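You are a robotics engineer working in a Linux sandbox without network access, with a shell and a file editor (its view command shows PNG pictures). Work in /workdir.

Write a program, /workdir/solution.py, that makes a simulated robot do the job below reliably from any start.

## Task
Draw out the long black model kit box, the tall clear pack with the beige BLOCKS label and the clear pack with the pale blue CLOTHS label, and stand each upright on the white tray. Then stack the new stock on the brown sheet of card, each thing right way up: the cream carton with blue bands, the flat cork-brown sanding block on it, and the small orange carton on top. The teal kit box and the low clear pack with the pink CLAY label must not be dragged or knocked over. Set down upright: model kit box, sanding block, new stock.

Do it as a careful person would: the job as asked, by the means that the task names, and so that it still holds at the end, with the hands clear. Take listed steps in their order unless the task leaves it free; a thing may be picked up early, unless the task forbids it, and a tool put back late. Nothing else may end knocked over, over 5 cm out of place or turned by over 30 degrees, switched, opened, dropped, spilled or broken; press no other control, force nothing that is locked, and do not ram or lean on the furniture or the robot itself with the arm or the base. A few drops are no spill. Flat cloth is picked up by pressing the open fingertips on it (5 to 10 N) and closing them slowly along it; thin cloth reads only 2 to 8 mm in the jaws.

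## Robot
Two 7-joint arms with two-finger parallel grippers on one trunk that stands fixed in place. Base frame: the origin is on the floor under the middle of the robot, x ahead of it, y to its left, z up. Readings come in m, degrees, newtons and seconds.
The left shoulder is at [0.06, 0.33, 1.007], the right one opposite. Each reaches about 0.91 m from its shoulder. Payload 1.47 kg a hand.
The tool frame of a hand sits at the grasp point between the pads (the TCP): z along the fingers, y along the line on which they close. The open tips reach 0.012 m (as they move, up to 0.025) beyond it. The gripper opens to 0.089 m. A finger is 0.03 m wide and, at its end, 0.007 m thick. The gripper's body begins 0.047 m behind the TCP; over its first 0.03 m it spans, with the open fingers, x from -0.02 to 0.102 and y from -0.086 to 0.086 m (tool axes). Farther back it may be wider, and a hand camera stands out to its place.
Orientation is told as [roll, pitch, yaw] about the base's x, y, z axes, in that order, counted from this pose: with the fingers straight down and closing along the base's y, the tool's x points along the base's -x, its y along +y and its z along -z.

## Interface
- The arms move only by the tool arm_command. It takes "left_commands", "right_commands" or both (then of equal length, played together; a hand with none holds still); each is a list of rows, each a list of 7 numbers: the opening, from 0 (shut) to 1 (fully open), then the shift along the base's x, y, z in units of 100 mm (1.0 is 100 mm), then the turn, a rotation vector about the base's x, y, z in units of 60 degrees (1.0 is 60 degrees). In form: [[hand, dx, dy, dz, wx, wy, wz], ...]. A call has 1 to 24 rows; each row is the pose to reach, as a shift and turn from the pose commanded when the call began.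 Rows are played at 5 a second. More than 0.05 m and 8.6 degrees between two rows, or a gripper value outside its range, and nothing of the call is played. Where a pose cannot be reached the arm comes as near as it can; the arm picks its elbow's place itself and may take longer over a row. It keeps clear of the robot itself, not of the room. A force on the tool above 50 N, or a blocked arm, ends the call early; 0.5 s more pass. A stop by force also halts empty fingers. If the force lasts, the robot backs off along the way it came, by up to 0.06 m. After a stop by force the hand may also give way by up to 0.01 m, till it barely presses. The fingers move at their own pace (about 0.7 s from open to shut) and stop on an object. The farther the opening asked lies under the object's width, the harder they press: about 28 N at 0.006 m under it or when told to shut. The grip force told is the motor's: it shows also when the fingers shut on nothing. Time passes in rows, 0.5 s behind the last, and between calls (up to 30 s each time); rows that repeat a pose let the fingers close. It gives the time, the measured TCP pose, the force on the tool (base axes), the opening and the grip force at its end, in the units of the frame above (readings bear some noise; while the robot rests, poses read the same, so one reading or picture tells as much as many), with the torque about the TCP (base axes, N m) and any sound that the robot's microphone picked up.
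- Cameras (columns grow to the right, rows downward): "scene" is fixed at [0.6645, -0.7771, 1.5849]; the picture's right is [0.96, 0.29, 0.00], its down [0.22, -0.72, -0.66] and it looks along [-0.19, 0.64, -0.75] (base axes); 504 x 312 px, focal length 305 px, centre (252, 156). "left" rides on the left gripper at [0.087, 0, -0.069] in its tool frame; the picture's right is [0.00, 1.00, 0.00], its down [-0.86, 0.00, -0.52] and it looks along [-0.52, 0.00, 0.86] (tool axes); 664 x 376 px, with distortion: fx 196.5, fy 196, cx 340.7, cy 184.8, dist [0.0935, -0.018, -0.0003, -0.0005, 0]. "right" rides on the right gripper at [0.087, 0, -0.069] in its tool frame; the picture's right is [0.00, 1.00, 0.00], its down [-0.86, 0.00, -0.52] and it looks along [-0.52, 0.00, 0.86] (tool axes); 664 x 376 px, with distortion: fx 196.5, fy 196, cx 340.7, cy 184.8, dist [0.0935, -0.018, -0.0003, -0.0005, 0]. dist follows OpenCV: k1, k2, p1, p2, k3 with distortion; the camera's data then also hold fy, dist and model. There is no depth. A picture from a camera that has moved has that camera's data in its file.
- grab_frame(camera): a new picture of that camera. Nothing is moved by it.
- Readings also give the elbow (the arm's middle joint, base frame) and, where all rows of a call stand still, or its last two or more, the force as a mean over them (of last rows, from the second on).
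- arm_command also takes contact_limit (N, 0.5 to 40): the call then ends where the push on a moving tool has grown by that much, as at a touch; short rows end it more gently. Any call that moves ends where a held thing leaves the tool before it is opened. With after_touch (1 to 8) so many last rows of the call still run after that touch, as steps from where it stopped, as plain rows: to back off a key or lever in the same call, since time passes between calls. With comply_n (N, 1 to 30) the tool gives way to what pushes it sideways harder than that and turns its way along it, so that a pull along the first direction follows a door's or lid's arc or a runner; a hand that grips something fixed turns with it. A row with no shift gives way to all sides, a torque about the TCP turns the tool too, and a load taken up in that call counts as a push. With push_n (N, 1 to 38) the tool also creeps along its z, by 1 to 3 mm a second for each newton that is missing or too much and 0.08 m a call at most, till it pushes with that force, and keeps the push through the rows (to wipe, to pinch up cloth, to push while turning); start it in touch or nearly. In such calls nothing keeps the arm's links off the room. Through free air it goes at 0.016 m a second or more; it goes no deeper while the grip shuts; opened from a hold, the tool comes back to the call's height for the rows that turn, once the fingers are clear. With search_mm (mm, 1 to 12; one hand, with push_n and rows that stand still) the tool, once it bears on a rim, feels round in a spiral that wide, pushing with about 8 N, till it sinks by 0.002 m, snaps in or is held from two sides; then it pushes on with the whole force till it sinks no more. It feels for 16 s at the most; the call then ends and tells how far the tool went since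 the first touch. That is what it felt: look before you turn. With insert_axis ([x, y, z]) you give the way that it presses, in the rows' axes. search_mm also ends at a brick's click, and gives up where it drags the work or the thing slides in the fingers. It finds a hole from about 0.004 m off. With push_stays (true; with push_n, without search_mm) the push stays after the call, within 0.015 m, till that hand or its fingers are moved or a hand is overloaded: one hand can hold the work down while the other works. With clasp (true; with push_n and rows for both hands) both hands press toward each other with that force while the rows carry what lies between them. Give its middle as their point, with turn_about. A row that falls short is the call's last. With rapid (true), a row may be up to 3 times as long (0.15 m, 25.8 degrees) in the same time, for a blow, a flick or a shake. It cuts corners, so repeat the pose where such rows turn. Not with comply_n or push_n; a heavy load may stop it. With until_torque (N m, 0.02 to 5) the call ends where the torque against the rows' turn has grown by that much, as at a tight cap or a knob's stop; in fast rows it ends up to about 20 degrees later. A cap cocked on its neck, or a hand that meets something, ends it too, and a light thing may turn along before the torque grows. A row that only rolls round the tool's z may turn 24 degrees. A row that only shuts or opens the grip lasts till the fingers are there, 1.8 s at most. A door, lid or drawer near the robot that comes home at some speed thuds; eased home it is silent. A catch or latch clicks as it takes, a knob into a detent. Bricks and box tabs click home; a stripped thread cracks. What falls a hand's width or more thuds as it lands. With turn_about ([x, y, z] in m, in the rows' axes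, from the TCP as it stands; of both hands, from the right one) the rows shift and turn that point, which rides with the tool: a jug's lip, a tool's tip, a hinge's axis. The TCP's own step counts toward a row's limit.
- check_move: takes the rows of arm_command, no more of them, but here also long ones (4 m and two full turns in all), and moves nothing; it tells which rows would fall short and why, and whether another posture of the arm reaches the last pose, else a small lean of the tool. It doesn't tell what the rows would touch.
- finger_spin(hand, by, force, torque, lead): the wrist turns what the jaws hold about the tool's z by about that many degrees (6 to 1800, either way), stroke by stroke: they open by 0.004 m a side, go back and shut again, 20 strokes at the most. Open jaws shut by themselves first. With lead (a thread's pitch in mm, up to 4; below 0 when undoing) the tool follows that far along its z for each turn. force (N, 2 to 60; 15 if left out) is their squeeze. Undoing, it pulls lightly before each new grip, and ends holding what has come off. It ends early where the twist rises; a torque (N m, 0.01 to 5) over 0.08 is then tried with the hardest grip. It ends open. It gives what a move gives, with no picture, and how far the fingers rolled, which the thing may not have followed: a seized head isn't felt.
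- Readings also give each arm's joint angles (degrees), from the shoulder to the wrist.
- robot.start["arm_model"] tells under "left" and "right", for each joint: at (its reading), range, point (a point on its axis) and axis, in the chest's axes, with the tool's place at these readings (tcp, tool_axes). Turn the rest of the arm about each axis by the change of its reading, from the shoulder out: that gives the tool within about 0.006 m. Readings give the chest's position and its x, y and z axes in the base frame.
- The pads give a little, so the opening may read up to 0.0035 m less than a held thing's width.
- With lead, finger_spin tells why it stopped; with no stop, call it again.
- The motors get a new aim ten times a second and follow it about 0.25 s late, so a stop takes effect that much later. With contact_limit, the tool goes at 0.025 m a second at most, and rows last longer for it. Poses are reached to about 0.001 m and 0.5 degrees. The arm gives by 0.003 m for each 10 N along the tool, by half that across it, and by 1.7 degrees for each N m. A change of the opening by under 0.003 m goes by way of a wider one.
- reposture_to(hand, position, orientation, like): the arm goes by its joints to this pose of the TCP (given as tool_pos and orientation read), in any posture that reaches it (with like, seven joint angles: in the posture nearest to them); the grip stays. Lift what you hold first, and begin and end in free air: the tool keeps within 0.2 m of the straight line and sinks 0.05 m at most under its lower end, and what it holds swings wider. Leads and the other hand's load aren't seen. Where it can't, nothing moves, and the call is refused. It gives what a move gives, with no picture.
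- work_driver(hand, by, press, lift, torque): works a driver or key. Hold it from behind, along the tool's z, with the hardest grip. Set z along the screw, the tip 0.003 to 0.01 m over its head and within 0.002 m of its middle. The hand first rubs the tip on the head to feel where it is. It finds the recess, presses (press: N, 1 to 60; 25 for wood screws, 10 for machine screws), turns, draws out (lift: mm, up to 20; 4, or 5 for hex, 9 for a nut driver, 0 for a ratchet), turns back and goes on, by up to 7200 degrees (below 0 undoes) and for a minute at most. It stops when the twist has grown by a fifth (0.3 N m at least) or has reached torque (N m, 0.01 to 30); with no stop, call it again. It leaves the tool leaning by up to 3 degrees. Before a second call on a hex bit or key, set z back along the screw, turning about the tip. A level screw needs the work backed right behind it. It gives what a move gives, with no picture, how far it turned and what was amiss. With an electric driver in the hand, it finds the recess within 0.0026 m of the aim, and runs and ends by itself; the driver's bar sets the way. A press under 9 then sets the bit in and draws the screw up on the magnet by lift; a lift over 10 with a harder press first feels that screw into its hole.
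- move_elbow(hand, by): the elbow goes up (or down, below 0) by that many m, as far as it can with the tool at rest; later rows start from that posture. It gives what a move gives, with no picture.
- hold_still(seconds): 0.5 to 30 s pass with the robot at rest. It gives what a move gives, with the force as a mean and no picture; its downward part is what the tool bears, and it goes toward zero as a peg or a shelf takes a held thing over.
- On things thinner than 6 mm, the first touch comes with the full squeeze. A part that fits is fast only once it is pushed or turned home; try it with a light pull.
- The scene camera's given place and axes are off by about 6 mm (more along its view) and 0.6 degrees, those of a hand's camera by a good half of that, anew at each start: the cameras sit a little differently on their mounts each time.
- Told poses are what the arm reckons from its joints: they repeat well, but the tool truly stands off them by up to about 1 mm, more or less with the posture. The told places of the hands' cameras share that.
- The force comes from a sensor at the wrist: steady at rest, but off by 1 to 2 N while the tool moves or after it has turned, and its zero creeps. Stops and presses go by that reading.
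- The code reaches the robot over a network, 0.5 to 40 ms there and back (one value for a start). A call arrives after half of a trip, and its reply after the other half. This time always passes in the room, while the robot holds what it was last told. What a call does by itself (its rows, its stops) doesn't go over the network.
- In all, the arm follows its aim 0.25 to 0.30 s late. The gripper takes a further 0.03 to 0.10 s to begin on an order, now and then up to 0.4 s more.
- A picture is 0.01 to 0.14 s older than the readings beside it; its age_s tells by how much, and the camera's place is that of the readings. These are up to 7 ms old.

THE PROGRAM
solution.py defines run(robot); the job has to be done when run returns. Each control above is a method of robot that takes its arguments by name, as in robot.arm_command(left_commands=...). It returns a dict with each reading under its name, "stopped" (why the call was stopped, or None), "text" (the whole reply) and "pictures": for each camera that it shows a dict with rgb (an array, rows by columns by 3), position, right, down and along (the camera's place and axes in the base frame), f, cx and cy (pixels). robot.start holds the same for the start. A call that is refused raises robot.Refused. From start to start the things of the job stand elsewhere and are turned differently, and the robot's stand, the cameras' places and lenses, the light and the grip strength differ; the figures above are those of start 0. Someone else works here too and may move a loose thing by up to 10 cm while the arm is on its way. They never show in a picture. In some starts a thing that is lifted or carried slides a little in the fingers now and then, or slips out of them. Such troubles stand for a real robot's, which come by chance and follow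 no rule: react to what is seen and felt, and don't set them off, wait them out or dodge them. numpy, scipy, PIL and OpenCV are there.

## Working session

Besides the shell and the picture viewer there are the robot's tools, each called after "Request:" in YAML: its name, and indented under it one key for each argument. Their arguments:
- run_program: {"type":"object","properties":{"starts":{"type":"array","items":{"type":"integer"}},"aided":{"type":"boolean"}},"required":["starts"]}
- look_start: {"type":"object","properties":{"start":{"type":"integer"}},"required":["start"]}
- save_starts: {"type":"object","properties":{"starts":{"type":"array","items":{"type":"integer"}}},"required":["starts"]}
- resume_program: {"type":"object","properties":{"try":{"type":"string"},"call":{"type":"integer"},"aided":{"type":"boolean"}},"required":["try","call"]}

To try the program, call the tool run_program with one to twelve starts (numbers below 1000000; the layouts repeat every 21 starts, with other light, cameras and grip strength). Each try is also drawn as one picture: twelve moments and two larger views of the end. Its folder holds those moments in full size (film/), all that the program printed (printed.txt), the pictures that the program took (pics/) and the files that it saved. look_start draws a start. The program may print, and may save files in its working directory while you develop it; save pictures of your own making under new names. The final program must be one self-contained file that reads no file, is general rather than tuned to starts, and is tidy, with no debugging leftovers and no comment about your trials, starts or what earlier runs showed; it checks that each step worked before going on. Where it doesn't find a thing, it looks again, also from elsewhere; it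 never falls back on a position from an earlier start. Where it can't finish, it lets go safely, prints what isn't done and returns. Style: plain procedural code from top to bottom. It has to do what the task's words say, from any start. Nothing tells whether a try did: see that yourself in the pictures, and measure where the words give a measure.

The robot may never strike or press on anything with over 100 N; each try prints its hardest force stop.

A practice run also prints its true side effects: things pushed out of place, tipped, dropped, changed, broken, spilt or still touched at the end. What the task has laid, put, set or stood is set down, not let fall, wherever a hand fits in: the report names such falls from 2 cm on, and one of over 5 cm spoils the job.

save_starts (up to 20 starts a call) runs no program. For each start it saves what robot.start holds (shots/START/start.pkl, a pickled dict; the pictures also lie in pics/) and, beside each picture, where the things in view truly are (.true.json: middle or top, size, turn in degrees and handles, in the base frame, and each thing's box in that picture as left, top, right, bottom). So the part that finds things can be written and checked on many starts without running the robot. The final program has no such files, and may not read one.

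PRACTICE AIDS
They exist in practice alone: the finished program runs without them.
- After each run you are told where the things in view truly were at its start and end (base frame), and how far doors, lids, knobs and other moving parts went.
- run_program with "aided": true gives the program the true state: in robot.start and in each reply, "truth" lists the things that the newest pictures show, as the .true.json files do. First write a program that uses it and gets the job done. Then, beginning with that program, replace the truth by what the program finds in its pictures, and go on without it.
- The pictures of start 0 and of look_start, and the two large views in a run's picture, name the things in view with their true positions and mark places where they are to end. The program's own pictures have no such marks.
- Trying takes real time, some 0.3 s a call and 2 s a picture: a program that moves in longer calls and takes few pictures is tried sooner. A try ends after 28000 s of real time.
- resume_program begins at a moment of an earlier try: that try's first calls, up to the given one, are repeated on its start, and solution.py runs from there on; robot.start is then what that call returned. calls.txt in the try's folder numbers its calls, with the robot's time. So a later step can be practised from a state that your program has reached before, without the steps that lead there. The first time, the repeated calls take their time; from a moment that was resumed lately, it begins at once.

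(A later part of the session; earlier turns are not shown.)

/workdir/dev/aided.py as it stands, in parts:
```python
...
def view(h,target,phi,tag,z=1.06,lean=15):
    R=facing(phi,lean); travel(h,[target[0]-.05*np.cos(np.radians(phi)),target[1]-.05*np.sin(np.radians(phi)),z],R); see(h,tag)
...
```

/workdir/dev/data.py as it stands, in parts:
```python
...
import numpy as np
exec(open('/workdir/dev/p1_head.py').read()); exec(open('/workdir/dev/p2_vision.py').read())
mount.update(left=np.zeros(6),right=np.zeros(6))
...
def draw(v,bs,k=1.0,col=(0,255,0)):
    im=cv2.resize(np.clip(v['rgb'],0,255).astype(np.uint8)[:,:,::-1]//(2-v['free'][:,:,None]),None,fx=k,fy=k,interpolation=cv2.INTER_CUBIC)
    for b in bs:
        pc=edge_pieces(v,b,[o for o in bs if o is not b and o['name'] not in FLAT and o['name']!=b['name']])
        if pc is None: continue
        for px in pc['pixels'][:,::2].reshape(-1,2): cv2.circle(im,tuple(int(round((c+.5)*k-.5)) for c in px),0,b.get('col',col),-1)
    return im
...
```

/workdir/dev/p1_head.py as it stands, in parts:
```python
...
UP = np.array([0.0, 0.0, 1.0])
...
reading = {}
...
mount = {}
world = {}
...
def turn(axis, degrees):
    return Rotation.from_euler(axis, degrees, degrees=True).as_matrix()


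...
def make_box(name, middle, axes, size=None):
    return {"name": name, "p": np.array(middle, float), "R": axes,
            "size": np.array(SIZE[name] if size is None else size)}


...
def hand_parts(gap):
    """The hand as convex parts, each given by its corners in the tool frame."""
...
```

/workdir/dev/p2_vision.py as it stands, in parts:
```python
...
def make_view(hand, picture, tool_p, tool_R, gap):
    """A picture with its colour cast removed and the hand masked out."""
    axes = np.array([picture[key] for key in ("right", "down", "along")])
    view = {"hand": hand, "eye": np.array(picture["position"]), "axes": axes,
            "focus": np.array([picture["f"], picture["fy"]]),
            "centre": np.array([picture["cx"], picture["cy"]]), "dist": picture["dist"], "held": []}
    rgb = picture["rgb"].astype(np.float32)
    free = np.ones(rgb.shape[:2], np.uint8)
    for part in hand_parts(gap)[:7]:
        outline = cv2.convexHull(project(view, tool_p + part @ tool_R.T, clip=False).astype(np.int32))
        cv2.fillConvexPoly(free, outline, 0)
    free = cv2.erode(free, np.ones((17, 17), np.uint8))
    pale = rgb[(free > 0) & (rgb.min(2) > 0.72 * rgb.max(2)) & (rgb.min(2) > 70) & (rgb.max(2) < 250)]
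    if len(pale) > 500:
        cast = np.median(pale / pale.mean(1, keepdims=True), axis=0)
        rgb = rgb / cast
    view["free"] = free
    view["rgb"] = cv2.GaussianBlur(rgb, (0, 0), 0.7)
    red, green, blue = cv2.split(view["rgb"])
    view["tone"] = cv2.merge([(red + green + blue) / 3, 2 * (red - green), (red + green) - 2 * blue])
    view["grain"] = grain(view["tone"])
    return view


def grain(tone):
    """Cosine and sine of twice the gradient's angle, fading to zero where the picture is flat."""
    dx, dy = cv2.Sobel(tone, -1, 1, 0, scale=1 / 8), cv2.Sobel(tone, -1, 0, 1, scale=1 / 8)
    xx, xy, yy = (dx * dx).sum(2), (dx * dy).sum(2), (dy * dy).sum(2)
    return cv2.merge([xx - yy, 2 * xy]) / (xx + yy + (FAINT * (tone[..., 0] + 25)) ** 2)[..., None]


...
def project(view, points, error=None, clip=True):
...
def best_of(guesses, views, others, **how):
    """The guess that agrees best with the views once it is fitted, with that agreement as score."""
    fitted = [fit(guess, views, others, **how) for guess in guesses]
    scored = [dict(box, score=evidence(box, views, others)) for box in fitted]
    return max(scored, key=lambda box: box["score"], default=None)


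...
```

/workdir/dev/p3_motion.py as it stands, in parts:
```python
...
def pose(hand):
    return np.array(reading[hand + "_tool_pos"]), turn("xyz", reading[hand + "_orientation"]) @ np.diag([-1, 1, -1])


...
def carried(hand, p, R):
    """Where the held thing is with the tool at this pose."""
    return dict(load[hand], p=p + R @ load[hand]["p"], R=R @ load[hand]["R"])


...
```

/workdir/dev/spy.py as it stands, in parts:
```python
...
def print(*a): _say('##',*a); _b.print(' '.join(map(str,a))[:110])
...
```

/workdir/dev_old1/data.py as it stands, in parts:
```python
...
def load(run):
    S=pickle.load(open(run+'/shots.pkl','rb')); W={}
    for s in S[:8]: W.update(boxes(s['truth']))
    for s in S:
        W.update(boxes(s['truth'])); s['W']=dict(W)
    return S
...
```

Request:
run_program:
  starts: [42,43,44,45,46,47,49,50,51,53,57,58]
  aided: true

```text
start 42: the program ran to its end; ended at 374 s after 199 calls; force stops 0; side effects: putty box on the floor; picture: runs/009_start42/film.png
truly, at the start (base frame, m): model kit box middle [0.52, -0.028, 0.892], turned -90.0 degrees; drying tray middle [0.56, -0.361, 0.806], turned 0.0 degrees; sanding block pack middle [0.505, -0.096, 0.859], turned -90.0 degrees; cloth pack middle [0.515, -0.156, 0.844], turned -90.0 degrees; putty box middle [0.465, 0.347, 0.838], turned 14.0 degrees; cardboard sheet middle [0.55, -0.05, 0.802], turned 0.0 degrees; sanding block middle [0.605, 0.182, 0.815], turned 66.0 degrees; sanding sponge pack middle [0.493, 0.492, 0.822], turned -123.0 degrees; model kit box middle [0.58, 0.055, 0.894], turned -90.0 degrees; clay pack middle [0.52, -0.215, 0.823], turned 0.0 degrees; cockpit print middle [0.79, -0.08, 0.918], turned -90.0 degrees; loaded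 build plate middle [0.79, -0.05, 0.856], turned -90.0 degrees; turret print middle [0.79, -0.018, 0.921], turned -90.0 degrees
truly, at the end (base frame, m): model kit box middle [0.56, -0.425, 0.892], turned -89.0 degrees; drying tray middle [0.56, -0.361, 0.806], turned 0.0 degrees; sanding block pack middle [0.63, -0.29, 0.859], turned -90.0 degrees; cloth pack middle [0.489, -0.29, 0.844], turned -90.0 degrees; putty box middle [0.297, -0.133, 0.038], turned -111.0 degrees; cardboard sheet middle [0.55, -0.05, 0.802], turned 0.0 degrees; sanding block middle [0.605, 0.182, 0.815], turned 66.0 degrees; sanding sponge pack middle [0.493, 0.492, 0.822], turned -123.0 degrees; model kit box middle [0.58, 0.055, 0.894], turned -90.0 degrees; clay pack middle [0.52, -0.216, 0.823], turned 0.0 degrees; support raft middle [0.45, -0.6, 0.812], turned -90.0 degrees; printed hull middle [0.55, -0.65, 0.815], turned -90.0 degrees
truly, parts that move: curing chamber door turns from 0 (shut) to 115 (open) degrees: 0 at the start, 0 to 0 on the way, 0 at the end
Looking again: the cream carton did not come to rest at the height expected
Looking again: the cream carton did not come to rest at the height expected
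Looking again: the cream carton did not come to rest at the height expected
Looking again: the cream carton did not come to rest at the height expected
Looking again: the cream carton did not come to rest at the height expected
Looking again: the cream carton did not come to rest at the height expected
Looking again: the cream carton did not come to rest at the height expected
Looking again: the cream carton did not come to rest at the height expected
Not done: the cream carton on the card; the sanding block on the cream carton; the orange carton on the sandin
EV thud@196 cream~779mm@release cream~37mm@release | calls 199 real 830

start 43: the program ran to its end; ended at 274 s after 136 calls; force stops 0; side effects: none; picture: runs/009_start43/film.png
truly, at the start (base frame, m): model kit box middle [0.52, 0.022, 0.892], turned -90.0 degrees; drying tray middle [0.56, -0.311, 0.806], turned 0.0 degrees; sanding block pack middle [0.484, -0.08, 0.859], turned 71.0 degrees; cloth pack middle [0.612, -0.083, 0.844], turned 0.0 degrees; putty box middle [0.545, 0.29, 0.838], turned -89.0 degrees; cardboard sheet middle [0.55, 0.0, 0.802], turned 0.0 degrees; sanding block middle [0.643, 0.267, 0.815], turned -88.0 degrees; sanding sponge pack middle [0.506, 0.495, 0.822], turned 168.0 degrees; model kit box middle [0.58, 0.105, 0.894], turned -90.0 degrees; clay pack middle [0.52, -0.166, 0.823], turned 0.0 degrees
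truly, at the end (base frame, m): model kit box middle [0.559, -0.374, 0.892], turned -90.0 degrees; drying tray middle [0.56, -0.311, 0.806], turned 0.0 degrees; sanding block pack middle [0.631, -0.241, 0.859], turned 90.0 degrees; cloth pack middle [0.487, -0.261, 0.844], turned 0.0 degrees; putty box middle [0.514, -0.04, 0.842], turned 0.0 degrees; cardboard sheet middle [0.55, 0.0, 0.802], turned 0.0 degrees; sanding block middle [0.513, -0.04, 0.895], turned 0.0 degrees; sanding sponge pack middle [0.515, -0.04, 0.932], turned 90.0 degrees; model kit box middle [0.58, 0.105, 0.894], turned -90.0 degrees; clay pack middle [0.52, -0.166, 0.823], turned 0.0 degrees; support raft middle [0.45, -0.55, 0.812], turned -90.0 degrees; printed hull middle [0.55, -0.6, 0.815], turned -90.0 degrees
truly, parts that move: curing chamber door turns from 0 (shut) to 115 (open) degrees: 0 at the start, 0 to 0 on the way, 0 at the end
The job is done.
EV | calls 136 real 584

start 44: the program ran to its end; ended at 288 s after 151 calls; force stops 0; side effects: none; picture: runs/009_start44/film.png
truly, at the start (base frame, m): model kit box middle [0.47, -0.028, 0.892], turned -90.0 degrees; drying tray middle [0.51, -0.361, 0.806], turned 0.0 degrees; sanding block pack middle [0.455, -0.096, 0.859], turned -90.0 degrees; cloth pack middle [0.465, -0.156, 0.844], turned -90.0 degrees; putty box middle [0.532, 0.433, 0.838], turned -67.0 degrees; cardboard sheet middle [0.5, -0.05, 0.802], turned 0.0 degrees; sanding block middle [0.544, 0.175, 0.815], turned 8.0 degrees; sanding sponge pack middle [0.42, 0.235, 0.822], turned 29.0 degrees; model kit box middle [0.53, 0.055, 0.894], turned -90.0 degrees; clay pack middle [0.47, -0.215, 0.823], turned 0.0 degrees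; printed cockpit middle [0.72, 0.16, 0.814], turned -70.0 degrees; printed turret middle [0.72, 0.24, 0.817], turned -70.0 degrees; steel parts tray middle [0.72, 0.2, 0.81], turned -88.0 degrees; turret print middle [0.74, -0.018, 0.921], turned -90.0 degrees; printed cockpit middle [0.67, 0.42, 0.812], turned -90.0 degrees; cockpit print middle [0.74, -0.08, 0.918], turned -90.0 degrees
truly, at the end (base frame, m): model kit box middle [0.51, -0.425, 0.892], turned -90.0 degrees; drying tray middle [0.51, -0.361, 0.806], turned 0.0 degrees; sanding block pack middle [0.581, -0.291, 0.859], turned -90.0 degrees; cloth pack middle [0.44, -0.29, 0.844], turned -90.0 degrees; putty box middle [0.464, -0.09, 0.842], turned 0.0 degrees; cardboard sheet middle [0.5, -0.05, 0.802], turned 0.0 degrees; sanding block middle [0.466, -0.09, 0.895], turned 0.0 degrees; sanding sponge pack middle [0.462, -0.09, 0.932], turned 89.0 degrees; model kit box middle [0.53, 0.055, 0.894], turned -90.0 degrees; clay pack middle [0.47, -0.215, 0.823], turned 0.0 degrees; support raft middle [0.4, -0.6, 0.812], turned -90.0 degrees; printed hull middle [0.5, -0.65, 0.815], turned -90.0 degrees
truly, parts that move: curing chamber door turns from 0 (shut) to 115 (open) degrees: 0 at the start, 0 to 0 on the way, 0 at the end
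The job is done.
EV cork~27mm@slide_clear cork | calls 151 real 563

start 45: the program ran to its end; ended at 270 s after 138 calls; force stops 0; side effects: none; picture: runs/009_start45/film.png
truly, at the start (base frame, m): model kit box middle [0.52, 0.022, 0.892], turned -90.0 degrees; drying tray middle [0.56, -0.311, 0.806], turned 0.0 degrees; sanding block pack middle [0.505, -0.046, 0.859], turned -90.0 degrees; cloth pack middle [0.515, -0.106, 0.844], turned -90.0 degrees; putty box middle [0.572, 0.265, 0.838], turned -22.0 degrees; cardboard sheet middle [0.55, 0.0, 0.802], turned 0.0 degrees; sanding block middle [0.627, 0.402, 0.815], turned 80.0 degrees; sanding sponge pack middle [0.441, 0.385, 0.822], turned 34.0 degrees; model kit box middle [0.58, 0.105, 0.894], turned -90.0 degrees; clay pack middle [0.52, -0.165, 0.823], turned 0.0 degrees; cockpit print middle [0.79, -0.03, 0.918], turned -90.0 degrees; loaded build plate middle [0.79, 0.0, 0.856], turned -90.0 degrees; turret print middle [0.79, 0.032, 0.921], turned -90.0 degrees; printed cockpit middle [0.77, 0.21, 0.814], turned -70.0 degrees; printed turret middle [0.77, 0.29, 0.817], turned -70.0 degrees; steel parts tray middle [0.77, 0.25, 0.81], turned -88.0 degrees
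truly, at the end (base frame, m): model kit box middle [0.559, -0.374, 0.892], turned -91.0 degrees; drying tray middle [0.56, -0.311, 0.806], turned 0.0 degrees; sanding block pack middle [0.63, -0.239, 0.859], turned -90.0 degrees; cloth pack middle [0.49, -0.237, 0.844], turned -90.0 degrees; putty box middle [0.516, -0.038, 0.842], turned 0.0 degrees; cardboard sheet middle [0.55, 0.0, 0.802], turned 0.0 degrees; sanding block middle [0.516, -0.039, 0.895], turned 0.0 degrees; sanding sponge pack middle [0.516, -0.038, 0.932], turned 90.0 degrees; model kit box middle [0.58, 0.105, 0.894], turned -90.0 degrees; clay pack middle [0.52, -0.165, 0.823], turned 0.0 degrees; support raft middle [0.45, -0.55, 0.812], turned -90.0 degrees; printed hull middle [0.55, -0.6, 0.815], turned -90.0 degrees
truly, parts that move: curing chamber door turns from 0 (shut) to 115 (open) degrees: 0 at the start, 0 to 0 on the way, 0 at the end
The job is done.
EV | calls 138 real 532

start 46: the program ran to its end; ended at 276 s after 138 calls; force stops 0; side effects: none; picture: runs/009_start46/film.png
truly, at the start (base frame, m): model kit box middle [0.47, 0.022, 0.892], turned -90.0 degrees; drying tray middle [0.51, -0.311, 0.806], turned 0.0 degrees; sanding block pack middle [0.455, -0.046, 0.859], turned -90.0 degrees; cloth pack middle [0.577, -0.08, 0.844], turned -84.0 degrees; putty box middle [0.54, 0.23, 0.838], turned 161.0 degrees; cardboard sheet middle [0.5, 0.0, 0.802], turned 0.0 degrees; sanding block middle [0.557, 0.406, 0.815], turned 49.0 degrees; sanding sponge pack middle [0.483, 0.572, 0.822], turned 176.0 degrees; model kit box middle [0.53, 0.105, 0.894], turned -90.0 degrees; clay pack middle [0.47, -0.164, 0.823], turned 1.0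 degrees; printed cockpit middle [0.72, 0.21, 0.814], turned -70.0 degrees; printed turret middle [0.72, 0.29, 0.817], turned -70.0 degrees; steel parts tray middle [0.72, 0.25, 0.81], turned -88.0 degrees; turret print middle [0.74, 0.032, 0.921], turned -90.0 degrees; printed cockpit middle [0.67, 0.47, 0.812], turned -90.0 degrees; cockpit print middle [0.74, -0.03, 0.918], turned -90.0 degrees
truly, at the end (base frame, m): model kit box middle [0.51, -0.375, 0.892], turned -90.0 degrees; drying tray middle [0.51, -0.311, 0.806], turned 0.0 degrees; sanding block pack middle [0.58, -0.242, 0.859], turned -90.0 degrees; cloth pack middle [0.439, -0.26, 0.844], turned 0.0 degrees; putty box middle [0.464, -0.04, 0.842], turned 180.0 degrees; cardboard sheet middle [0.5, 0.0, 0.802], turned 0.0 degrees; sanding block middle [0.465, -0.041, 0.895], turned 0.0 degrees; sanding sponge pack middle [0.465, -0.041, 0.932], turned 90.0 degrees; model kit box middle [0.53, 0.105, 0.894], turned -90.0 degrees; clay pack middle [0.47, -0.164, 0.823], turned 1.0 degrees; support raft middle [0.4, -0.55, 0.812], turned -90.0 degrees; printed hull middle [0.5, -0.6, 0.815], turned -90.0 degrees; printed cockpit middle [0.67, 0.47, 0.812], turned -90.0 degrees
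truly, parts that move: curing chamber door turns from 0 (shut) to 115 (open) degrees: 0 at the start, 0 to 0 on the way, 0 at the end; kitchen scale tare button slides from 0 (shut) to 2 (open) mm: -0 at the start, -0 to -0 on the way, -0 at the end
The job is done.
EV | calls 138 real 538

start 47: the program ran to its end; ended at 258 s after 136 calls; force stops 0; side effects: none; picture: runs/009_start47/film.png
truly, at the start (base frame, m): model kit box middle [0.47, -0.028, 0.892], turned -90.0 degrees; drying tray middle [0.51, -0.361, 0.806], turned 0.0 degrees; sanding block pack middle [0.455, -0.096, 0.859], turned -90.0 degrees; cloth pack middle [0.465, -0.156, 0.844], turned -90.0 degrees; putty box middle [0.463, 0.446, 0.838], turned 45.0 degrees; cardboard sheet middle [0.5, -0.05, 0.802], turned 0.0 degrees; sanding block middle [0.576, 0.336, 0.815], turned 1.0 degrees; sanding sponge pack middle [0.465, 0.218, 0.822], turned 11.0 degrees; model kit box middle [0.53, 0.055, 0.894], turned -90.0 degrees; clay pack middle [0.47, -0.215, 0.823], turned 0.0 degrees; printed cockpit middle [0.72, 0.16, 0.814], turned -70.0 degrees; printed turret middle [0.72, 0.24, 0.817], turned -70.0 degrees; steel parts tray middle [0.72, 0.2, 0.81], turned -88.0 degrees; turret print middle [0.74, -0.018, 0.921], turned -90.0 degrees; printed cockpit middle [0.67, 0.42, 0.812], turned -90.0 degrees; loaded build plate middle [0.74, -0.05, 0.856], turned -90.0 degrees
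truly, at the end (base frame, m): model kit box middle [0.51, -0.423, 0.892], turned -90.0 degrees; drying tray middle [0.51, -0.361, 0.806], turned 0.0 degrees; sanding block pack middle [0.581, -0.288, 0.859], turned -90.0 degrees; cloth pack middle [0.44, -0.287, 0.844], turned -90.0 degrees; putty box middle [0.466, -0.088, 0.842], turned 0.0 degrees; cardboard sheet middle [0.5, -0.05, 0.802], turned 0.0 degrees; sanding block middle [0.466, -0.088, 0.895], turned 0.0 degrees; sanding sponge pack middle [0.466, -0.088, 0.932], turned 90.0 degrees; model kit box middle [0.53, 0.055, 0.894], turned -90.0 degrees; clay pack middle [0.47, -0.215, 0.823], turned 0.0 degrees; support raft middle [0.4, -0.6, 0.812], turned -90.0 degrees; printed hull middle [0.5, -0.65, 0.815], turned -90.0 degrees; printed cockpit middle [0.67, 0.42, 0.812], turned -90.0 degrees; printed collar middle [0.67, 0.51, 0.813], turned -50.0 degrees; masking tape middle [0.64, -0.625, 0.809], turned -90.0 degrees
truly, parts that move: curing chamber door turns from 0 (shut) to 115 (open) degrees: 0 at the start, 0 to 0 on the way, 0 at the end
The job is done.
EV | calls 136 real 555

start 49: the program ran to its end; ended at 292 s after 154 calls; force stops 0; side effects: none; picture: runs/009_start49/film.png
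truly, at the start (base frame, m): model kit box middle [0.57, -0.028, 0.892], turned -90.0 degrees; drying tray middle [0.61, -0.361, 0.806], turned 0.0 degrees; sanding block pack middle [0.692, -0.155, 0.859], turned -134.0 degrees; cloth pack middle [0.565, -0.156, 0.844], turned -90.0 degrees; putty box middle [0.48, 0.214, 0.838], turned 87.0 degrees; cardboard sheet middle [0.6, -0.05, 0.802], turned 0.0 degrees; sanding block middle [0.618, 0.207, 0.815], turned 167.0 degrees; sanding sponge pack middle [0.564, 0.465, 0.822], turned 70.0 degrees; model kit box middle [0.63, 0.055, 0.894], turned -90.0 degrees; clay pack middle [0.57, -0.216, 0.823], turned 0.0 degrees
truly, at the end (base frame, m): model kit box middle [0.61, -0.425, 0.892], turned -89.0 degrees; drying tray middle [0.61, -0.361, 0.806], turned 0.0 degrees; sanding block pack middle [0.679, -0.291, 0.859], turned -90.0 degrees; cloth pack middle [0.539, -0.29, 0.844], turned -90.0 degrees; putty box middle [0.566, -0.09, 0.842], turned 0.0 degrees; cardboard sheet middle [0.6, -0.05, 0.802], turned 0.0 degrees; sanding block middle [0.566, -0.089, 0.895], turned -180.0 degrees; sanding sponge pack middle [0.567, -0.089, 0.932], turned 90.0 degrees; model kit box middle [0.63, 0.055, 0.894], turned -90.0 degrees; clay pack middle [0.57, -0.216, 0.823], turned 0.0 degrees; support raft middle [0.5, -0.6, 0.812], turned -90.0 degrees; printed hull middle [0.6, -0.65, 0.815], turned -90.0 degrees
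truly, parts that move: curing chamber door turns from 0 (shut) to 115 (open) degrees: 0 at the start, 0 to 0 on the way, 0 at the end
Looking again: the fingers did not close squarely on the orange carton
The job is done.
EV orange~76mm@grasp orange | calls 154 real 611

start 50: the program ran to its end; ended at 268 s after 136 calls; force stops 0; side effects: none; picture: runs/009_start50/film.png
truly, at the start (base frame, m): model kit box middle [0.47, -0.028, 0.892], turned -90.0 degrees; drying tray middle [0.51, -0.361, 0.806], turned 0.0 degrees; sanding block pack middle [0.455, -0.096, 0.859], turned -90.0 degrees; cloth pack middle [0.465, -0.156, 0.844], turned -90.0 degrees; putty box middle [0.377, 0.21, 0.838], turned -95.0 degrees; cardboard sheet middle [0.5, -0.05, 0.802], turned 0.0 degrees; sanding block middle [0.554, 0.189, 0.815], turned -10.0 degrees; sanding sponge pack middle [0.432, 0.406, 0.822], turned 25.0 degrees; model kit box middle [0.53, 0.055, 0.894], turned -90.0 degrees; clay pack middle [0.47, -0.215, 0.823], turned 0.0 degrees; turret print middle [0.74, -0.018, 0.921], turned -90.0 degrees
truly, at the end (base frame, m): model kit box middle [0.511, -0.424, 0.892], turned -90.0 degrees; drying tray middle [0.51, -0.361, 0.806], turned 0.0 degrees; sanding block pack middle [0.581, -0.29, 0.859], turned -90.0 degrees; cloth pack middle [0.441, -0.289, 0.844], turned -90.0 degrees; putty box middle [0.465, -0.089, 0.842], turned 180.0 degrees; cardboard sheet middle [0.5, -0.05, 0.802], turned 0.0 degrees; sanding block middle [0.464, -0.089, 0.895], turned 0.0 degrees; sanding sponge pack middle [0.463, -0.09, 0.932], turned 90.0 degrees; model kit box middle [0.53, 0.055, 0.894], turned -90.0 degrees; clay pack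 middle [0.47, -0.215, 0.823], turned 0.0 degrees; support raft middle [0.4, -0.6, 0.812], turned -90.0 degrees; printed hull middle [0.5, -0.65, 0.815], turned -90.0 degrees; printed cockpit middle [0.67, 0.42, 0.812], turned -90.0 degrees; printed collar middle [0.67, 0.51, 0.813], turned -50.0 degrees
truly, parts that move: curing chamber door turns from 0 (shut) to 115 (open) degrees: 0 at the start, 0 to 0 on the way, 0 at the end
The job is done.
EV | calls 136 real 570

start 51: the program ran to its end; ended at 264 s after 136 calls; force stops 0; side effects: none; picture: runs/009_start51/film.png
truly, at the start (base frame, m): model kit box middle [0.52, -0.028, 0.892], turned -90.0 degrees; drying tray middle [0.56, -0.361, 0.806], turned 0.0 degrees; sanding block pack middle [0.505, -0.096, 0.859], turned -90.0 degrees; cloth pack middle [0.515, -0.156, 0.844], turned -90.0 degrees; putty box middle [0.461, 0.197, 0.838], turned -40.0 degrees; cardboard sheet middle [0.55, -0.05, 0.802], turned 0.0 degrees; sanding block middle [0.628, 0.191, 0.815], turned 98.0 degrees; sanding sponge pack middle [0.514, 0.403, 0.822], turned 124.0 degrees; model kit box middle [0.58, 0.055, 0.894], turned -90.0 degrees; clay pack middle [0.52, -0.215, 0.823], turned 0.0 degrees
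truly, at the end (base frame, m): model kit box middle [0.559, -0.426, 0.892], turned -90.0 degrees; drying tray middle [0.56, -0.361, 0.806], turned 0.0 degrees; sanding block pack middle [0.63, -0.294, 0.859], turned -90.0 degrees; cloth pack middle [0.491, -0.291, 0.844], turned -90.0 degrees; putty box middle [0.514, -0.089, 0.842], turned 0.0 degrees; cardboard sheet middle [0.55, -0.05, 0.802], turned 0.0 degrees; sanding block middle [0.516, -0.088, 0.895], turned 0.0 degrees; sanding sponge pack middle [0.514, -0.088, 0.932], turned 90.0 degrees; model kit box middle [0.58, 0.055, 0.894], turned -90.0 degrees; clay pack middle [0.52, -0.216, 0.823], turned 0.0 degrees; support raft middle [0.45, -0.6, 0.812], turned -90.0 degrees; printed hull middle [0.55, -0.65, 0.815], turned -90.0 degrees
truly, parts that move: curing chamber door turns from 0 (shut) to 115 (open) degrees: 0 at the start, 0 to 0 on the way, 0 at the end
The job is done.
EV | calls 136 real 529

start 53: the program ran to its end; ended at 267 s after 140 calls; force stops 0; side effects: none; picture: runs/009_start53/film.png
truly, at the start (base frame, m): model kit box middle [0.57, -0.028, 0.892], turned -90.0 degrees; drying tray middle [0.61, -0.361, 0.806], turned 0.0 degrees; sanding block pack middle [0.555, -0.096, 0.859], turned -90.0 degrees; cloth pack middle [0.565, -0.156, 0.844], turned -90.0 degrees; putty box middle [0.537, 0.184, 0.838], turned 11.0 degrees; cardboard sheet middle [0.6, -0.05, 0.802], turned 0.0 degrees; sanding block middle [0.684, 0.274, 0.815], turned 67.0 degrees; sanding sponge pack middle [0.59, 0.469, 0.822], turned 121.0 degrees; model kit box middle [0.63, 0.055, 0.894], turned -90.0 degrees; clay pack middle [0.57, -0.215, 0.823], turned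 0.0 degrees
truly, at the end (base frame, m): model kit box middle [0.61, -0.424, 0.892], turned -90.0 degrees; drying tray middle [0.61, -0.361, 0.806], turned 0.0 degrees; sanding block pack middle [0.68, -0.29, 0.859], turned -90.0 degrees; cloth pack middle [0.539, -0.289, 0.844], turned -90.0 degrees; putty box middle [0.565, -0.089, 0.842], turned 0.0 degrees; cardboard sheet middle [0.6, -0.05, 0.802], turned 0.0 degrees; sanding block middle [0.565, -0.088, 0.895], turned 0.0 degrees; sanding sponge pack middle [0.565, -0.089, 0.932], turned 90.0 degrees; model kit box middle [0.63, 0.055, 0.894], turned -90.0 degrees; clay pack middle [0.57, -0.215, 0.823], turned 0.0 degrees; support raft middle [0.5, -0.6, 0.812], turned -90.0 degrees; printed hull middle [0.6, -0.65, 0.815], turned -90.0 degrees
truly, parts that move: curing chamber door turns from 0 (shut) to 115 (open) degrees: 0 at the start, 0 to 0 on the way, 0 at the end
The job is done.
EV | calls 140 real 560

start 57: the program ran to its end; ended at 295 s after 151 calls; force stops 0; side effects: none; picture: runs/009_start57/film.png
truly, at the start (base frame, m): model kit box middle [0.47, 0.022, 0.892], turned -90.0 degrees; drying tray middle [0.51, -0.311, 0.806], turned 0.0 degrees; sanding block pack middle [0.455, -0.046, 0.859], turned -90.0 degrees; cloth pack middle [0.465, -0.106, 0.844], turned -90.0 degrees; putty box middle [0.465, 0.392, 0.838], turned -172.0 degrees; cardboard sheet middle [0.5, 0.0, 0.802], turned 0.0 degrees; sanding block middle [0.563, 0.213, 0.815], turned -165.0 degrees; sanding sponge pack middle [0.443, 0.484, 0.822], turned 103.0 degrees; model kit box middle [0.53, 0.105, 0.894], turned -90.0 degrees; clay pack middle [0.47, -0.165, 0.823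], turned 0.0 degrees; printed cockpit middle [0.72, 0.21, 0.814], turned -70.0 degrees; turret print middle [0.74, 0.032, 0.921], turned -90.0 degrees; printed turret middle [0.72, 0.29, 0.817], turned -70.0 degrees; steel parts tray middle [0.72, 0.25, 0.81], turned -88.0 degrees; cockpit print middle [0.74, -0.03, 0.918], turned -90.0 degrees; loaded build plate middle [0.74, 0.0, 0.856], turned -90.0 degrees
truly, at the end (base frame, m): model kit box middle [0.509, -0.374, 0.892], turned -90.0 degrees; drying tray middle [0.51, -0.311, 0.806], turned 0.0 degrees; sanding block pack middle [0.581, -0.24, 0.859], turned -90.0 degrees; cloth pack middle [0.441, -0.239, 0.844], turned -89.0 degrees; putty box middle [0.467, -0.039, 0.842], turned -180.0 degrees; cardboard sheet middle [0.5, 0.0, 0.802], turned 0.0 degrees; sanding block middle [0.466, -0.039, 0.895], turned -180.0 degrees; sanding sponge pack middle [0.466, -0.039, 0.932], turned 90.0 degrees; model kit box middle [0.53, 0.105, 0.894], turned -90.0 degrees; clay pack middle [0.47, -0.165, 0.823], turned 0.0 degrees; support raft middle [0.4, -0.55, 0.812], turned -90.0 degrees; printed hull middle [0.5, -0.6, 0.815], turned -90.0 degrees; printed cockpit middle [0.67, 0.47, 0.812], turned -90.0 degrees; masking tape middle [0.64, -0.575, 0.809], turned -90.0 degrees
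truly, parts that move: curing chamber door turns from 0 (shut) to 115 (open) degrees: 0 at the start, 0 to 0 on the way, 0 at the end
The job is done.
EV cork~28mm@slide_clear cork | calls 151 real 604

start 58: the program ran to its end; ended at 275 s after 137 calls; force stops 0; side effects: none; picture: runs/009_start58/film.png
truly, at the start (base frame, m): model kit box middle [0.52, 0.022, 0.892], turned -90.0 degrees; drying tray middle [0.56, -0.311, 0.806], turned 0.0 degrees; sanding block pack middle [0.653, -0.095, 0.859], turned -11.0 degrees; cloth pack middle [0.472, -0.073, 0.844], turned -79.0 degrees; putty box middle [0.448, 0.354, 0.838], turned -147.0 degrees; cardboard sheet middle [0.55, 0.0, 0.802], turned 0.0 degrees; sanding block middle [0.617, 0.311, 0.815], turned -122.0 degrees; sanding sponge pack middle [0.431, 0.545, 0.822], turned 30.0 degrees; model kit box middle [0.58, 0.105, 0.894], turned -90.0 degrees; clay pack middle [0.52, -0.166, 0.823], turned 0.0 degrees
truly, at the end (base frame, m): model kit box middle [0.558, -0.375, 0.892], turned -89.0 degrees; drying tray middle [0.56, -0.311, 0.806], turned 0.0 degrees; sanding block pack middle [0.63, -0.242, 0.859], turned -90.0 degrees; cloth pack middle [0.488, -0.26, 0.844], turned 0.0 degrees; putty box middle [0.516, -0.039, 0.842], turned 179.0 degrees; cardboard sheet middle [0.55, 0.0, 0.802], turned 0.0 degrees; sanding block middle [0.517, -0.039, 0.895], turned 180.0 degrees; sanding sponge pack middle [0.515, -0.039, 0.932], turned 90.0 degrees; model kit box middle [0.58, 0.105, 0.894], turned -90.0 degrees; clay pack middle [0.52, -0.166, 0.823], turned 0.0 degrees; support raft middle [0.45, -0.55, 0.812], turned -90.0 degrees; printed hull middle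 [0.55, -0.6, 0.815], turned -90.0 degrees
truly, parts that move: curing chamber door turns from 0 (shut) to 115 (open) degrees: 0 at the start, 0 to 0 on the way, 0 at the end; kitchen scale tare button slides from 0 (shut) to 2 (open) mm: -0 at the start, -0 to -0 on the way, -0 at the end
The job is done.
EV | calls 137 real 572
```

```bash
cd /workdir; grep -A30 -m1 "put_down cream" runs/009_start42/log.txt | cut -c1-190 | grep -v " W "; grep -A9 "let_go" runs/009_start42/log.txt | cut -c1-190; echo; grep -A16 -m1 "grasp orange" runs/009_start49/log.txt | cut -c1-190
```

```text
 put_down cream
      P [0.512, -0.09, 0.842] [1.0, -0.0, 0.0] load ([-0.0, 0.0, 5.0], [0.0, 0.0, -1.0])
    90 175.8 l [0.4639, 0.3461, 1.0631] [0.1, 0.0, -165.5] F [0.3, 0.2, -1.4] [-0.04, 0.04, -0.01] g 0.0688 13.3 
      T cream [0.465, 0.346, 1.038] 15.0 3 inhand [1.0, 0.0, 25.0] est [-0.0, 0.0, 5.0]
    91 180.1 l [0.5131, -0.09, 1.0624] [-0.1, 0.1, -179.8] F [0.2, 0.4, -1.0] [-0.07, 0.03, 0.0] g 0.0688 13.2 
      T cream [0.514, -0.09, 1.037] 0.0 3 inhand [1.0, 0.0, 25.0] est [-0.0, 0.0, 5.0]
    92 shot 19 left
      V sought_near card card 0.31 [-3, -1, 0] 0.0
      P [0.512, -0.09, 0.842] [1.0, -0.0, 0.0] load ([-0.0, 0.0, 5.0], [0.0, 0.0, -1.0])
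    93 184.1 l [0.5126, -0.0896, 0.8773] [-0.1, 0.1, 179.7] F [0.2, 0.0, -1.1] [0.01, 0.02, -0.01] g 0.0688 13.0 
      T cream [0.513, -0.09, 0.852] 0.0 3 inhand [0.0, 0.0, 25.0] est [-0.0, 0.0, 5.0]
  lower
    94 185.4 l [0.5126, -0.0902, 0.8705] [0.0, 0.2, 179.7] F [0.4, -0.1, -0.2] [-0.04, -0.04, 0.0] g 0.0688 13.0 stopped in row 4 (left hand): the force on the tool changed by as much as w
      T cream [0.514, -0.091, 0.845] 0.0 3 inhand [1.0, 1.0, 26.0] est [-0.0, 0.0, 5.0]
    95 186.4 l [0.5128, -0.0901, 0.8697] [-0.2, 0.0, 179.7] F [0.1, 0.1, -1.6] [-0.02, 0.0, 0.0] g 0.0688 13.4 stopped in row 3 (left hand): the force on the tool changed by as much as w
      T cream [0.514, -0.091, 0.844] 0.0 1 inhand [1.0, 1.0, 26.0] est [-0.0, 0.0, 5.0]
## Looking again: the cream carton did not come to rest at the height expected
 review
    96 189.0 l [0.5124, -0.0905, 1.0834] [-0.1, 0.1, 179.7] F [-0.3, 0.4, -1.3] [-0.07, -0.05, 0.0] g 0.0691 13.1 
      T cream [0.513, -0.091, 1.058] 0.0 1 inhand [1.0, 1.0, 25.0] est [-0.0, 0.0, 5.0]
    97 189.9 l [0.5128, -0.0898, 1.1041] [4.2, 4.2, 179.9] F [-0.2, -0.2, -0.5] [0.02, -0.03, 0.0] g 0.0691 12.9 
      T cream [0.516, -0.092, 1.079] 0.0 5 inhand [1.0, 0.0, 25.0] est [-0.0, 0.0, 5.0]
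    98 192.2 l [0.5033, 0.08, 1.1116] [0.0, 18.2, 135.2] F [-0.2, 0.0, -1.3] [-0.02, -0.03, 0.01] g 0.0691 13.3 
      T cream [0.51, 0.073, 1.088] -45.0 17 inhand [2.0, 0.0, 25.0] est [-0.0, 0.0, 5.0]
    99 shot 20 left
    100 194.7 l [0.4679, -0.0686, 1.1127] [0.0, 18.0, 154.9] F [-0.2, 0.3, -1.6] [-0.08, -0.04, -0.02] g 0.0691 12.9 
      T cream [0.476, -0.073, 1.089] -25.0 17 inhand [1.0, 1.0, 25.0] est [-0.0, 0.0, 5.0]
    101 shot 21 left
    102 196.9 l [0.377, -0.1922, 1.1126] [0.0, 17.8, 174.9] F [-0.2, -0.1, -0.9] [-0.01, 0.0, -0.01] g 0.0688 12.7 
      T cream [0.385, -0.193, 1.089] -5.0 17 inhand [0.0, 0.0, 25.0] est [-0.0, 0.0, 5.0]
    103 shot 22 left
let_go
    193 356.6 l [0.3763, -0.1929, 1.0219] [0.1, 17.9, 175.2] F [0.0, 0.3, -0.8] [-0.04, 0.03, -0.02] g 0.0688 13.0 
      T cream [0.382, -0.194, 0.98] -5.0 18 inhand [-7.0, 1.0, 42.0] est [-0.0, 0.0, 5.0]
    194 361.9 l [0.3765, -0.1926, 0.9312] [0.1, 17.9, 175.2] F [-0.2, -0.1, -1.2] [0.01, -0.04, 0.01] g 0.0688 13.4 
      T cream [0.382, -0.193, 0.889] -5.0 18 inhand [-8.0, -0.0, 42.0] est [-0.0, 0.0, 5.0]
    195 365.5 l [0.3757, -0.1922, 0.8786] [0.1, 17.8, 175.2] F [0.0, 0.1, -0.7] [-0.01, 0.09, 0.0] g 0.0688 13.6 stopped in row 15 (left hand): the force on the tool changed by as much as 
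      T cream [0.381, -0.193, 0.837] -5.0 18 inhand [-8.0, 0.0, 41.0] est [-0.0, 0.0, 5.0]
 release
    196 366.6 l [0.3762, -0.1923, 0.879] [0.1, 17.8, 175.3] F [0.6, 0.0, -0.1] [-0.01, 0.09, -0.01] g 0.0884 0.2  ('heard', 'thud')
      T cream [0.289, -0.113, 0.068] -123.0 32

 grasp orange
    113 223.1 l [0.5672, -0.0889, 1.01] [-0.2, -0.3, -180.0] F [0.1, 0.0, 0.3] [-0.01, 0.0, 0.0] g 0.0771 0.1 
    114 224.2 l [0.5664, -0.0891, 1.0598] [5.7, 6.4, -179.7] F [0.2, -0.2, 0.0] [0.02, 0.02, -0.01] g 0.0771 0.0 
    115 227.8 l [0.5658, 0.4644, 1.0599] [0.0, 0.1, 159.6] F [-0.1, 0.0, 0.0] [0.0, -0.01, 0.0] g 0.0771 0.0 
    116 229.4 l [0.5655, 0.4638, 0.8996] [0.0, 0.1, 159.6] F [-0.1, -0.2, -0.1] [0.02, -0.01, 0.02] g 0.0771 0.0 
    117 shot 24 left
      V sought_near orange orange 0.87 [1, 0, 1] -0.5
    118 230.8 l [0.5661, 0.4649, 0.8758] [0.0, 0.1, 159.6] F [0.1, -0.1, 0.1] [0.0, 0.0, 0.0] g 0.0771 0.1 
    119 233.9 l [0.5654, 0.4651, 0.8296] [0.0, 0.1, 159.6] F [0.1, 0.0, 0.2] [0.0, 0.02, 0.02] g 0.0771 0.1 
      T orange [0.496, 0.498, 0.822] 161.0 0
    120 234.9 l [0.5653, 0.4651, 0.8295] [0.0, 0.1, 159.6] F [0.2, 0.2, 0.1] [-0.01, 0.02, 0.02] g 0.0551 0.1 
    121 236.2 l [0.5653, 0.4651, 0.8295] [0.0, 0.1, 159.6] F [0.2, 0.0, 0.1] [0.0, 0.03, 0.01] g 0.0525 0.2 
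    122 237.2 l [0.5653, 0.4651, 0.8295] [0.0, 0.1, 159.6] F [0.1, 0.0, 0.1] [0.02, 0.02, 0.0] g 0.0771 0.0 
## Looking again: the fingers did not close squarely on the orange carton
 review
    123 239.2 l [0.5658, 0.4646, 1.0611] [-0.1, 0.2, 159.6] F [0.0, -0.1, 0.1] [0.02, 0.01, 0.01] g 0.0771 0.1 
    124 241.0 l [0.4486, 0.5893, 1.0692] [-0.2, 17.7, 174.6] F [0.0, -0.1, 0.0] [0.02, -0.01, 0.0] g 0.0771 0.0 
```

```bash
cd /workdir && cat > dev/data2.py <<'EOF'
exec(open('/workdir/dev/data.py').read()); exec(open('/workdir/dev/p3_motion.py').read())
def shots(run): return pickle.load(open(run+'/shots.pkl','rb'))
def enter(s):
    world.clear(); world.update({n:dict(b) for n,b in s['world'].items()}); load.clear(); load.update(s['load']); mount.update(s['mount']); reading.update(s['read'])
    h=s['cam']; v=make_view(h,s['pic'],*pose(h),reading[h+'_finger_gap'])
    if h in load: v['held']=[dict(carried(h,*pose(h)),size=load[h]['size']+0.008)]
    return v
def true(s,n): t=s['T'][n]; return make_box(n,t['p'],turn('z',t['yaw']))
def sheet(ims,path,cols=3):
    while len(ims)%cols: ims.append(ims[0]*0)
    cv2.imwrite(path,np.vstack([np.hstack(ims[i:i+cols]) for i in range(0,len(ims),cols)]))
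EOF
cat > /tmp/t.py <<'EOF'
exec(open('/workdir/dev/data2.py').read())
ims=[]
for run,sel in(('runs/009_start44',None),('runs/009_start42',[19]),('runs/009_start43',[13,16])):
    for i,s in enumerate(shots(run)):
        if s['load'] and (sel is None or i in sel):
            v=enter(s); v['held']=[]; n=load[s['cam']]['name']
            ims.append(draw(v,[true(s,n)])[:,110:570])
sheet(ims,'v/held.png')
EOF
python /tmp/t.py
```

```text
(no output)
```

View /workdir/v/held.png

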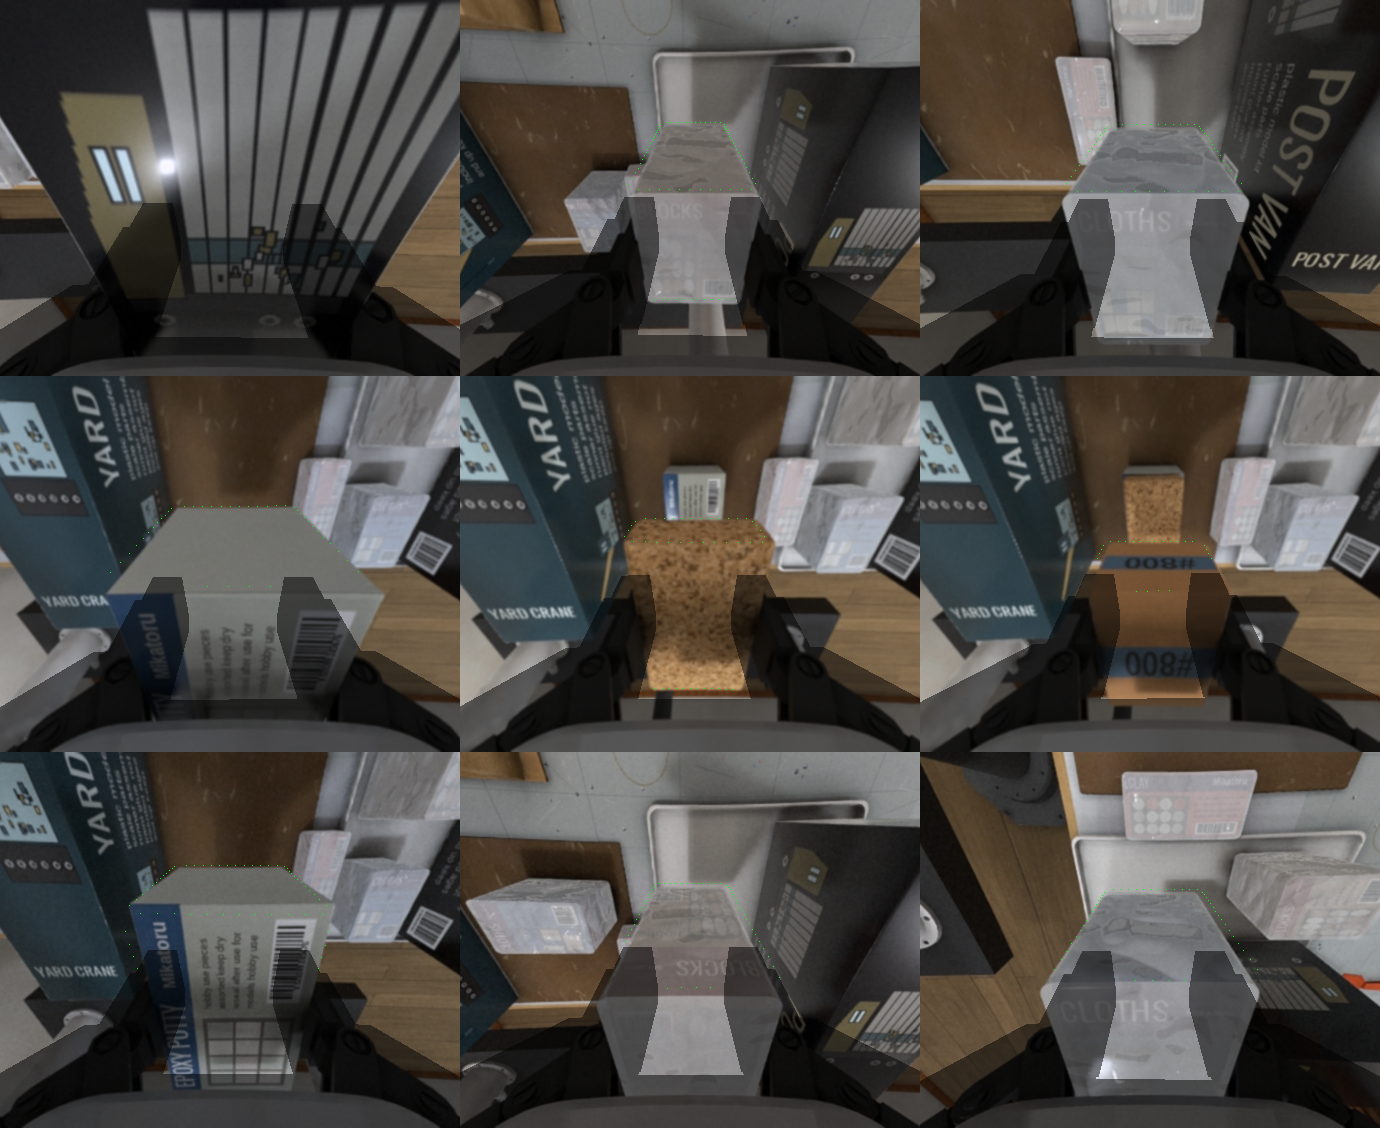

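```bash
cd /workdir && python - <<'EOF'
v=open('dev/p2_vision.py').read()
a=v.index("    free = np.ones(rgb.shape[:2], np.uint8)"); b=v.index("    pale = rgb[")
v=v[:a]+'''    parts = [tool_p + part @ tool_R.T for part in hand_parts(gap)]
    free = unmasked(view, rgb.shape[:2], parts[:7])
'''+v[b:]
v=v.replace('''    view["free"] = free
''','''    view["free"] = free
    view["free of palm"] = unmasked(view, rgb.shape[:2], parts[6:7])
''')
v=v.replace('''def grain(tone):''','''def unmasked(view, shape, parts):
    """The pixels that these convex parts do not cover."""
    free = np.ones(shape, np.uint8)
    for part in parts:
        cv2.fillConvexPoly(free, cv2.convexHull(project(view, part, clip=False).astype(np.int32)), 0)
    return cv2.erode(free, np.ones((17, 17), np.uint8))


def between_fingers(view):
    """The view for measuring a thing that is between the fingers, which then hide none of it."""
    return dict(view, free=view["free of palm"], held=[])


def grain(tone):''')
open('dev/p2_vision.py','w').write(v)
EOF
cat > dev/thand.py <<'EOF'
exec(open('/workdir/dev/data2.py').read())
E={}
rng=np.random.default_rng(0)
for run in sorted(glob.glob('runs/009_*')):
    for i,s in enumerate(shots(run)):
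        if s['load'] and 'put_down' in s['tag']:
            v=between_fingers(enter(s)); h=s['cam']; n=load[h]['name']; p,R=pose(h); t=true(s,n); b=carried(h,p,R)
            b=dict(b,p=b['p']+UP*rng.uniform(0,.012)*(n!='black'))
            for k,fr in enumerate([(0.001,0,0.002,0,.5,0),(0.0005,0.001,0.003,0,1,0.5),(0.002,0.001,0.003,0,1,0.5)]):
                g=best_of([dict(b,p=b['p']-UP*d) for d in np.arange(0,.042,.005)],[v],[],freedom=fr,axes=R,spans=(.004,.003,.002,.0015))
                pit=np.degrees(np.arcsin(g['R'][2,0]))
                E.setdefault((n,k),[]).append([*((g['p']-t['p'])@R*1000),abs(pit)-s['T'][n]['tilt'],g['score']])
for n in sorted(E):
    e=np.array(E[n]); print(str(n).ljust(14),'mean',e.mean(0).round(1),'max',np.abs(e).max(0).round(1),'score',np.percentile(e[:,-1],[0,50,100]))
EOF
python dev/thand.py
```

```text
('black', 0)   mean [-0.6  0.2  9.5 -0.1  0.3] max [ 2.7  1.  35.4  1.   0.6] score [0.2  0.27 0.62]
('black', 1)   mean [-0.6  0.3  6.8 -0.1  0.4] max [ 2.6  1.4 28.5  1.   0.6] score [0.24 0.28 0.64]
('black', 2)   mean [-0.6  0.2  8.2 -0.1  0.4] max [ 2.6  1.4 28.5  1.   0.6] score [0.24 0.29 0.63]
('blocks', 0)  mean [-1.1 -0.3 -1.5 -0.1  0.5] max [3.6 1.2 7.2 1.  0.6] score [0.28 0.49 0.58]
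('blocks', 1)  mean [-0.8 -0.2 -1.9  0.1  0.5] max [2.7 1.5 5.7 1.  0.7] score [0.38 0.57 0.68]
('blocks', 2)  mean [-1.9  0.1 -1.  -0.1  0.6] max [4.1 1.8 1.9 1.  0.7] score [0.46 0.58 0.69]
('cloths', 0)  mean [-0.8 -0.2 -0.5 -0.1  0.4] max [2.4 0.8 1.4 0.7 0.6] score [0.38 0.43 0.57]
('cloths', 1)  mean [-0.4 -0.  -1.8 -0.   0.5] max [2.5 1.3 2.7 0.6 0.6] score [0.19 0.46 0.61]
('cloths', 2)  mean [-2.  -0.  -1.7 -0.1  0.6] max [3.6 1.5 2.8 0.8 0.8] score [0.57 0.61 0.77]
('cork', 0)    mean [ 0.   0.  -1.  -0.3  0.7] max [1.6 1.  2.5 1.2 0.8] score [0.45 0.73 0.83]
('cork', 1)    mean [ 0.1  0.8 -1.2 -0.2  0.7] max [1.2 2.  2.5 1.1 0.8] score [0.57 0.8  0.83]
('cork', 2)    mean [ 0.1  0.9 -1.3 -0.1  0.8] max [1.1 2.  2.7 1.  0.8] score [0.8  0.82 0.83]
('cream', 0)   mean [ 0.4 -0.4  0.2 -0.7  0.4] max [5.7 2.3 8.8 3.  0.8] score [0.18 0.45 0.79]
('cream', 1)   mean [ 1.   0.1 -1.  -0.5  0.5] max [ 5.2  1.8 10.   2.3  0.8] score [0.2  0.45 0.83]
('cream', 2)   mean [-0.2  0.3  0.  -0.5  0.6] max [1.9 1.1 8.3 2.5 0.9] score [0.41 0.65 0.86]
('orange', 0)  mean [ 0.  -0.2 -1.4 -0.2  0.5] max [2.1 0.9 7.3 1.6 0.7] score [0.3  0.46 0.66]
('orange', 1)  mean [ 0.3  0.1 -2.1 -0.2  0.6] max [2.8 1.1 7.2 1.8 0.7] score [0.33 0.58 0.69]
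('orange', 2)  mean [-0.7  0.3 -0.3 -0.3  0.6] max [2.  1.7 3.9 1.8 0.7] score [0.49 0.64 0.71]
```

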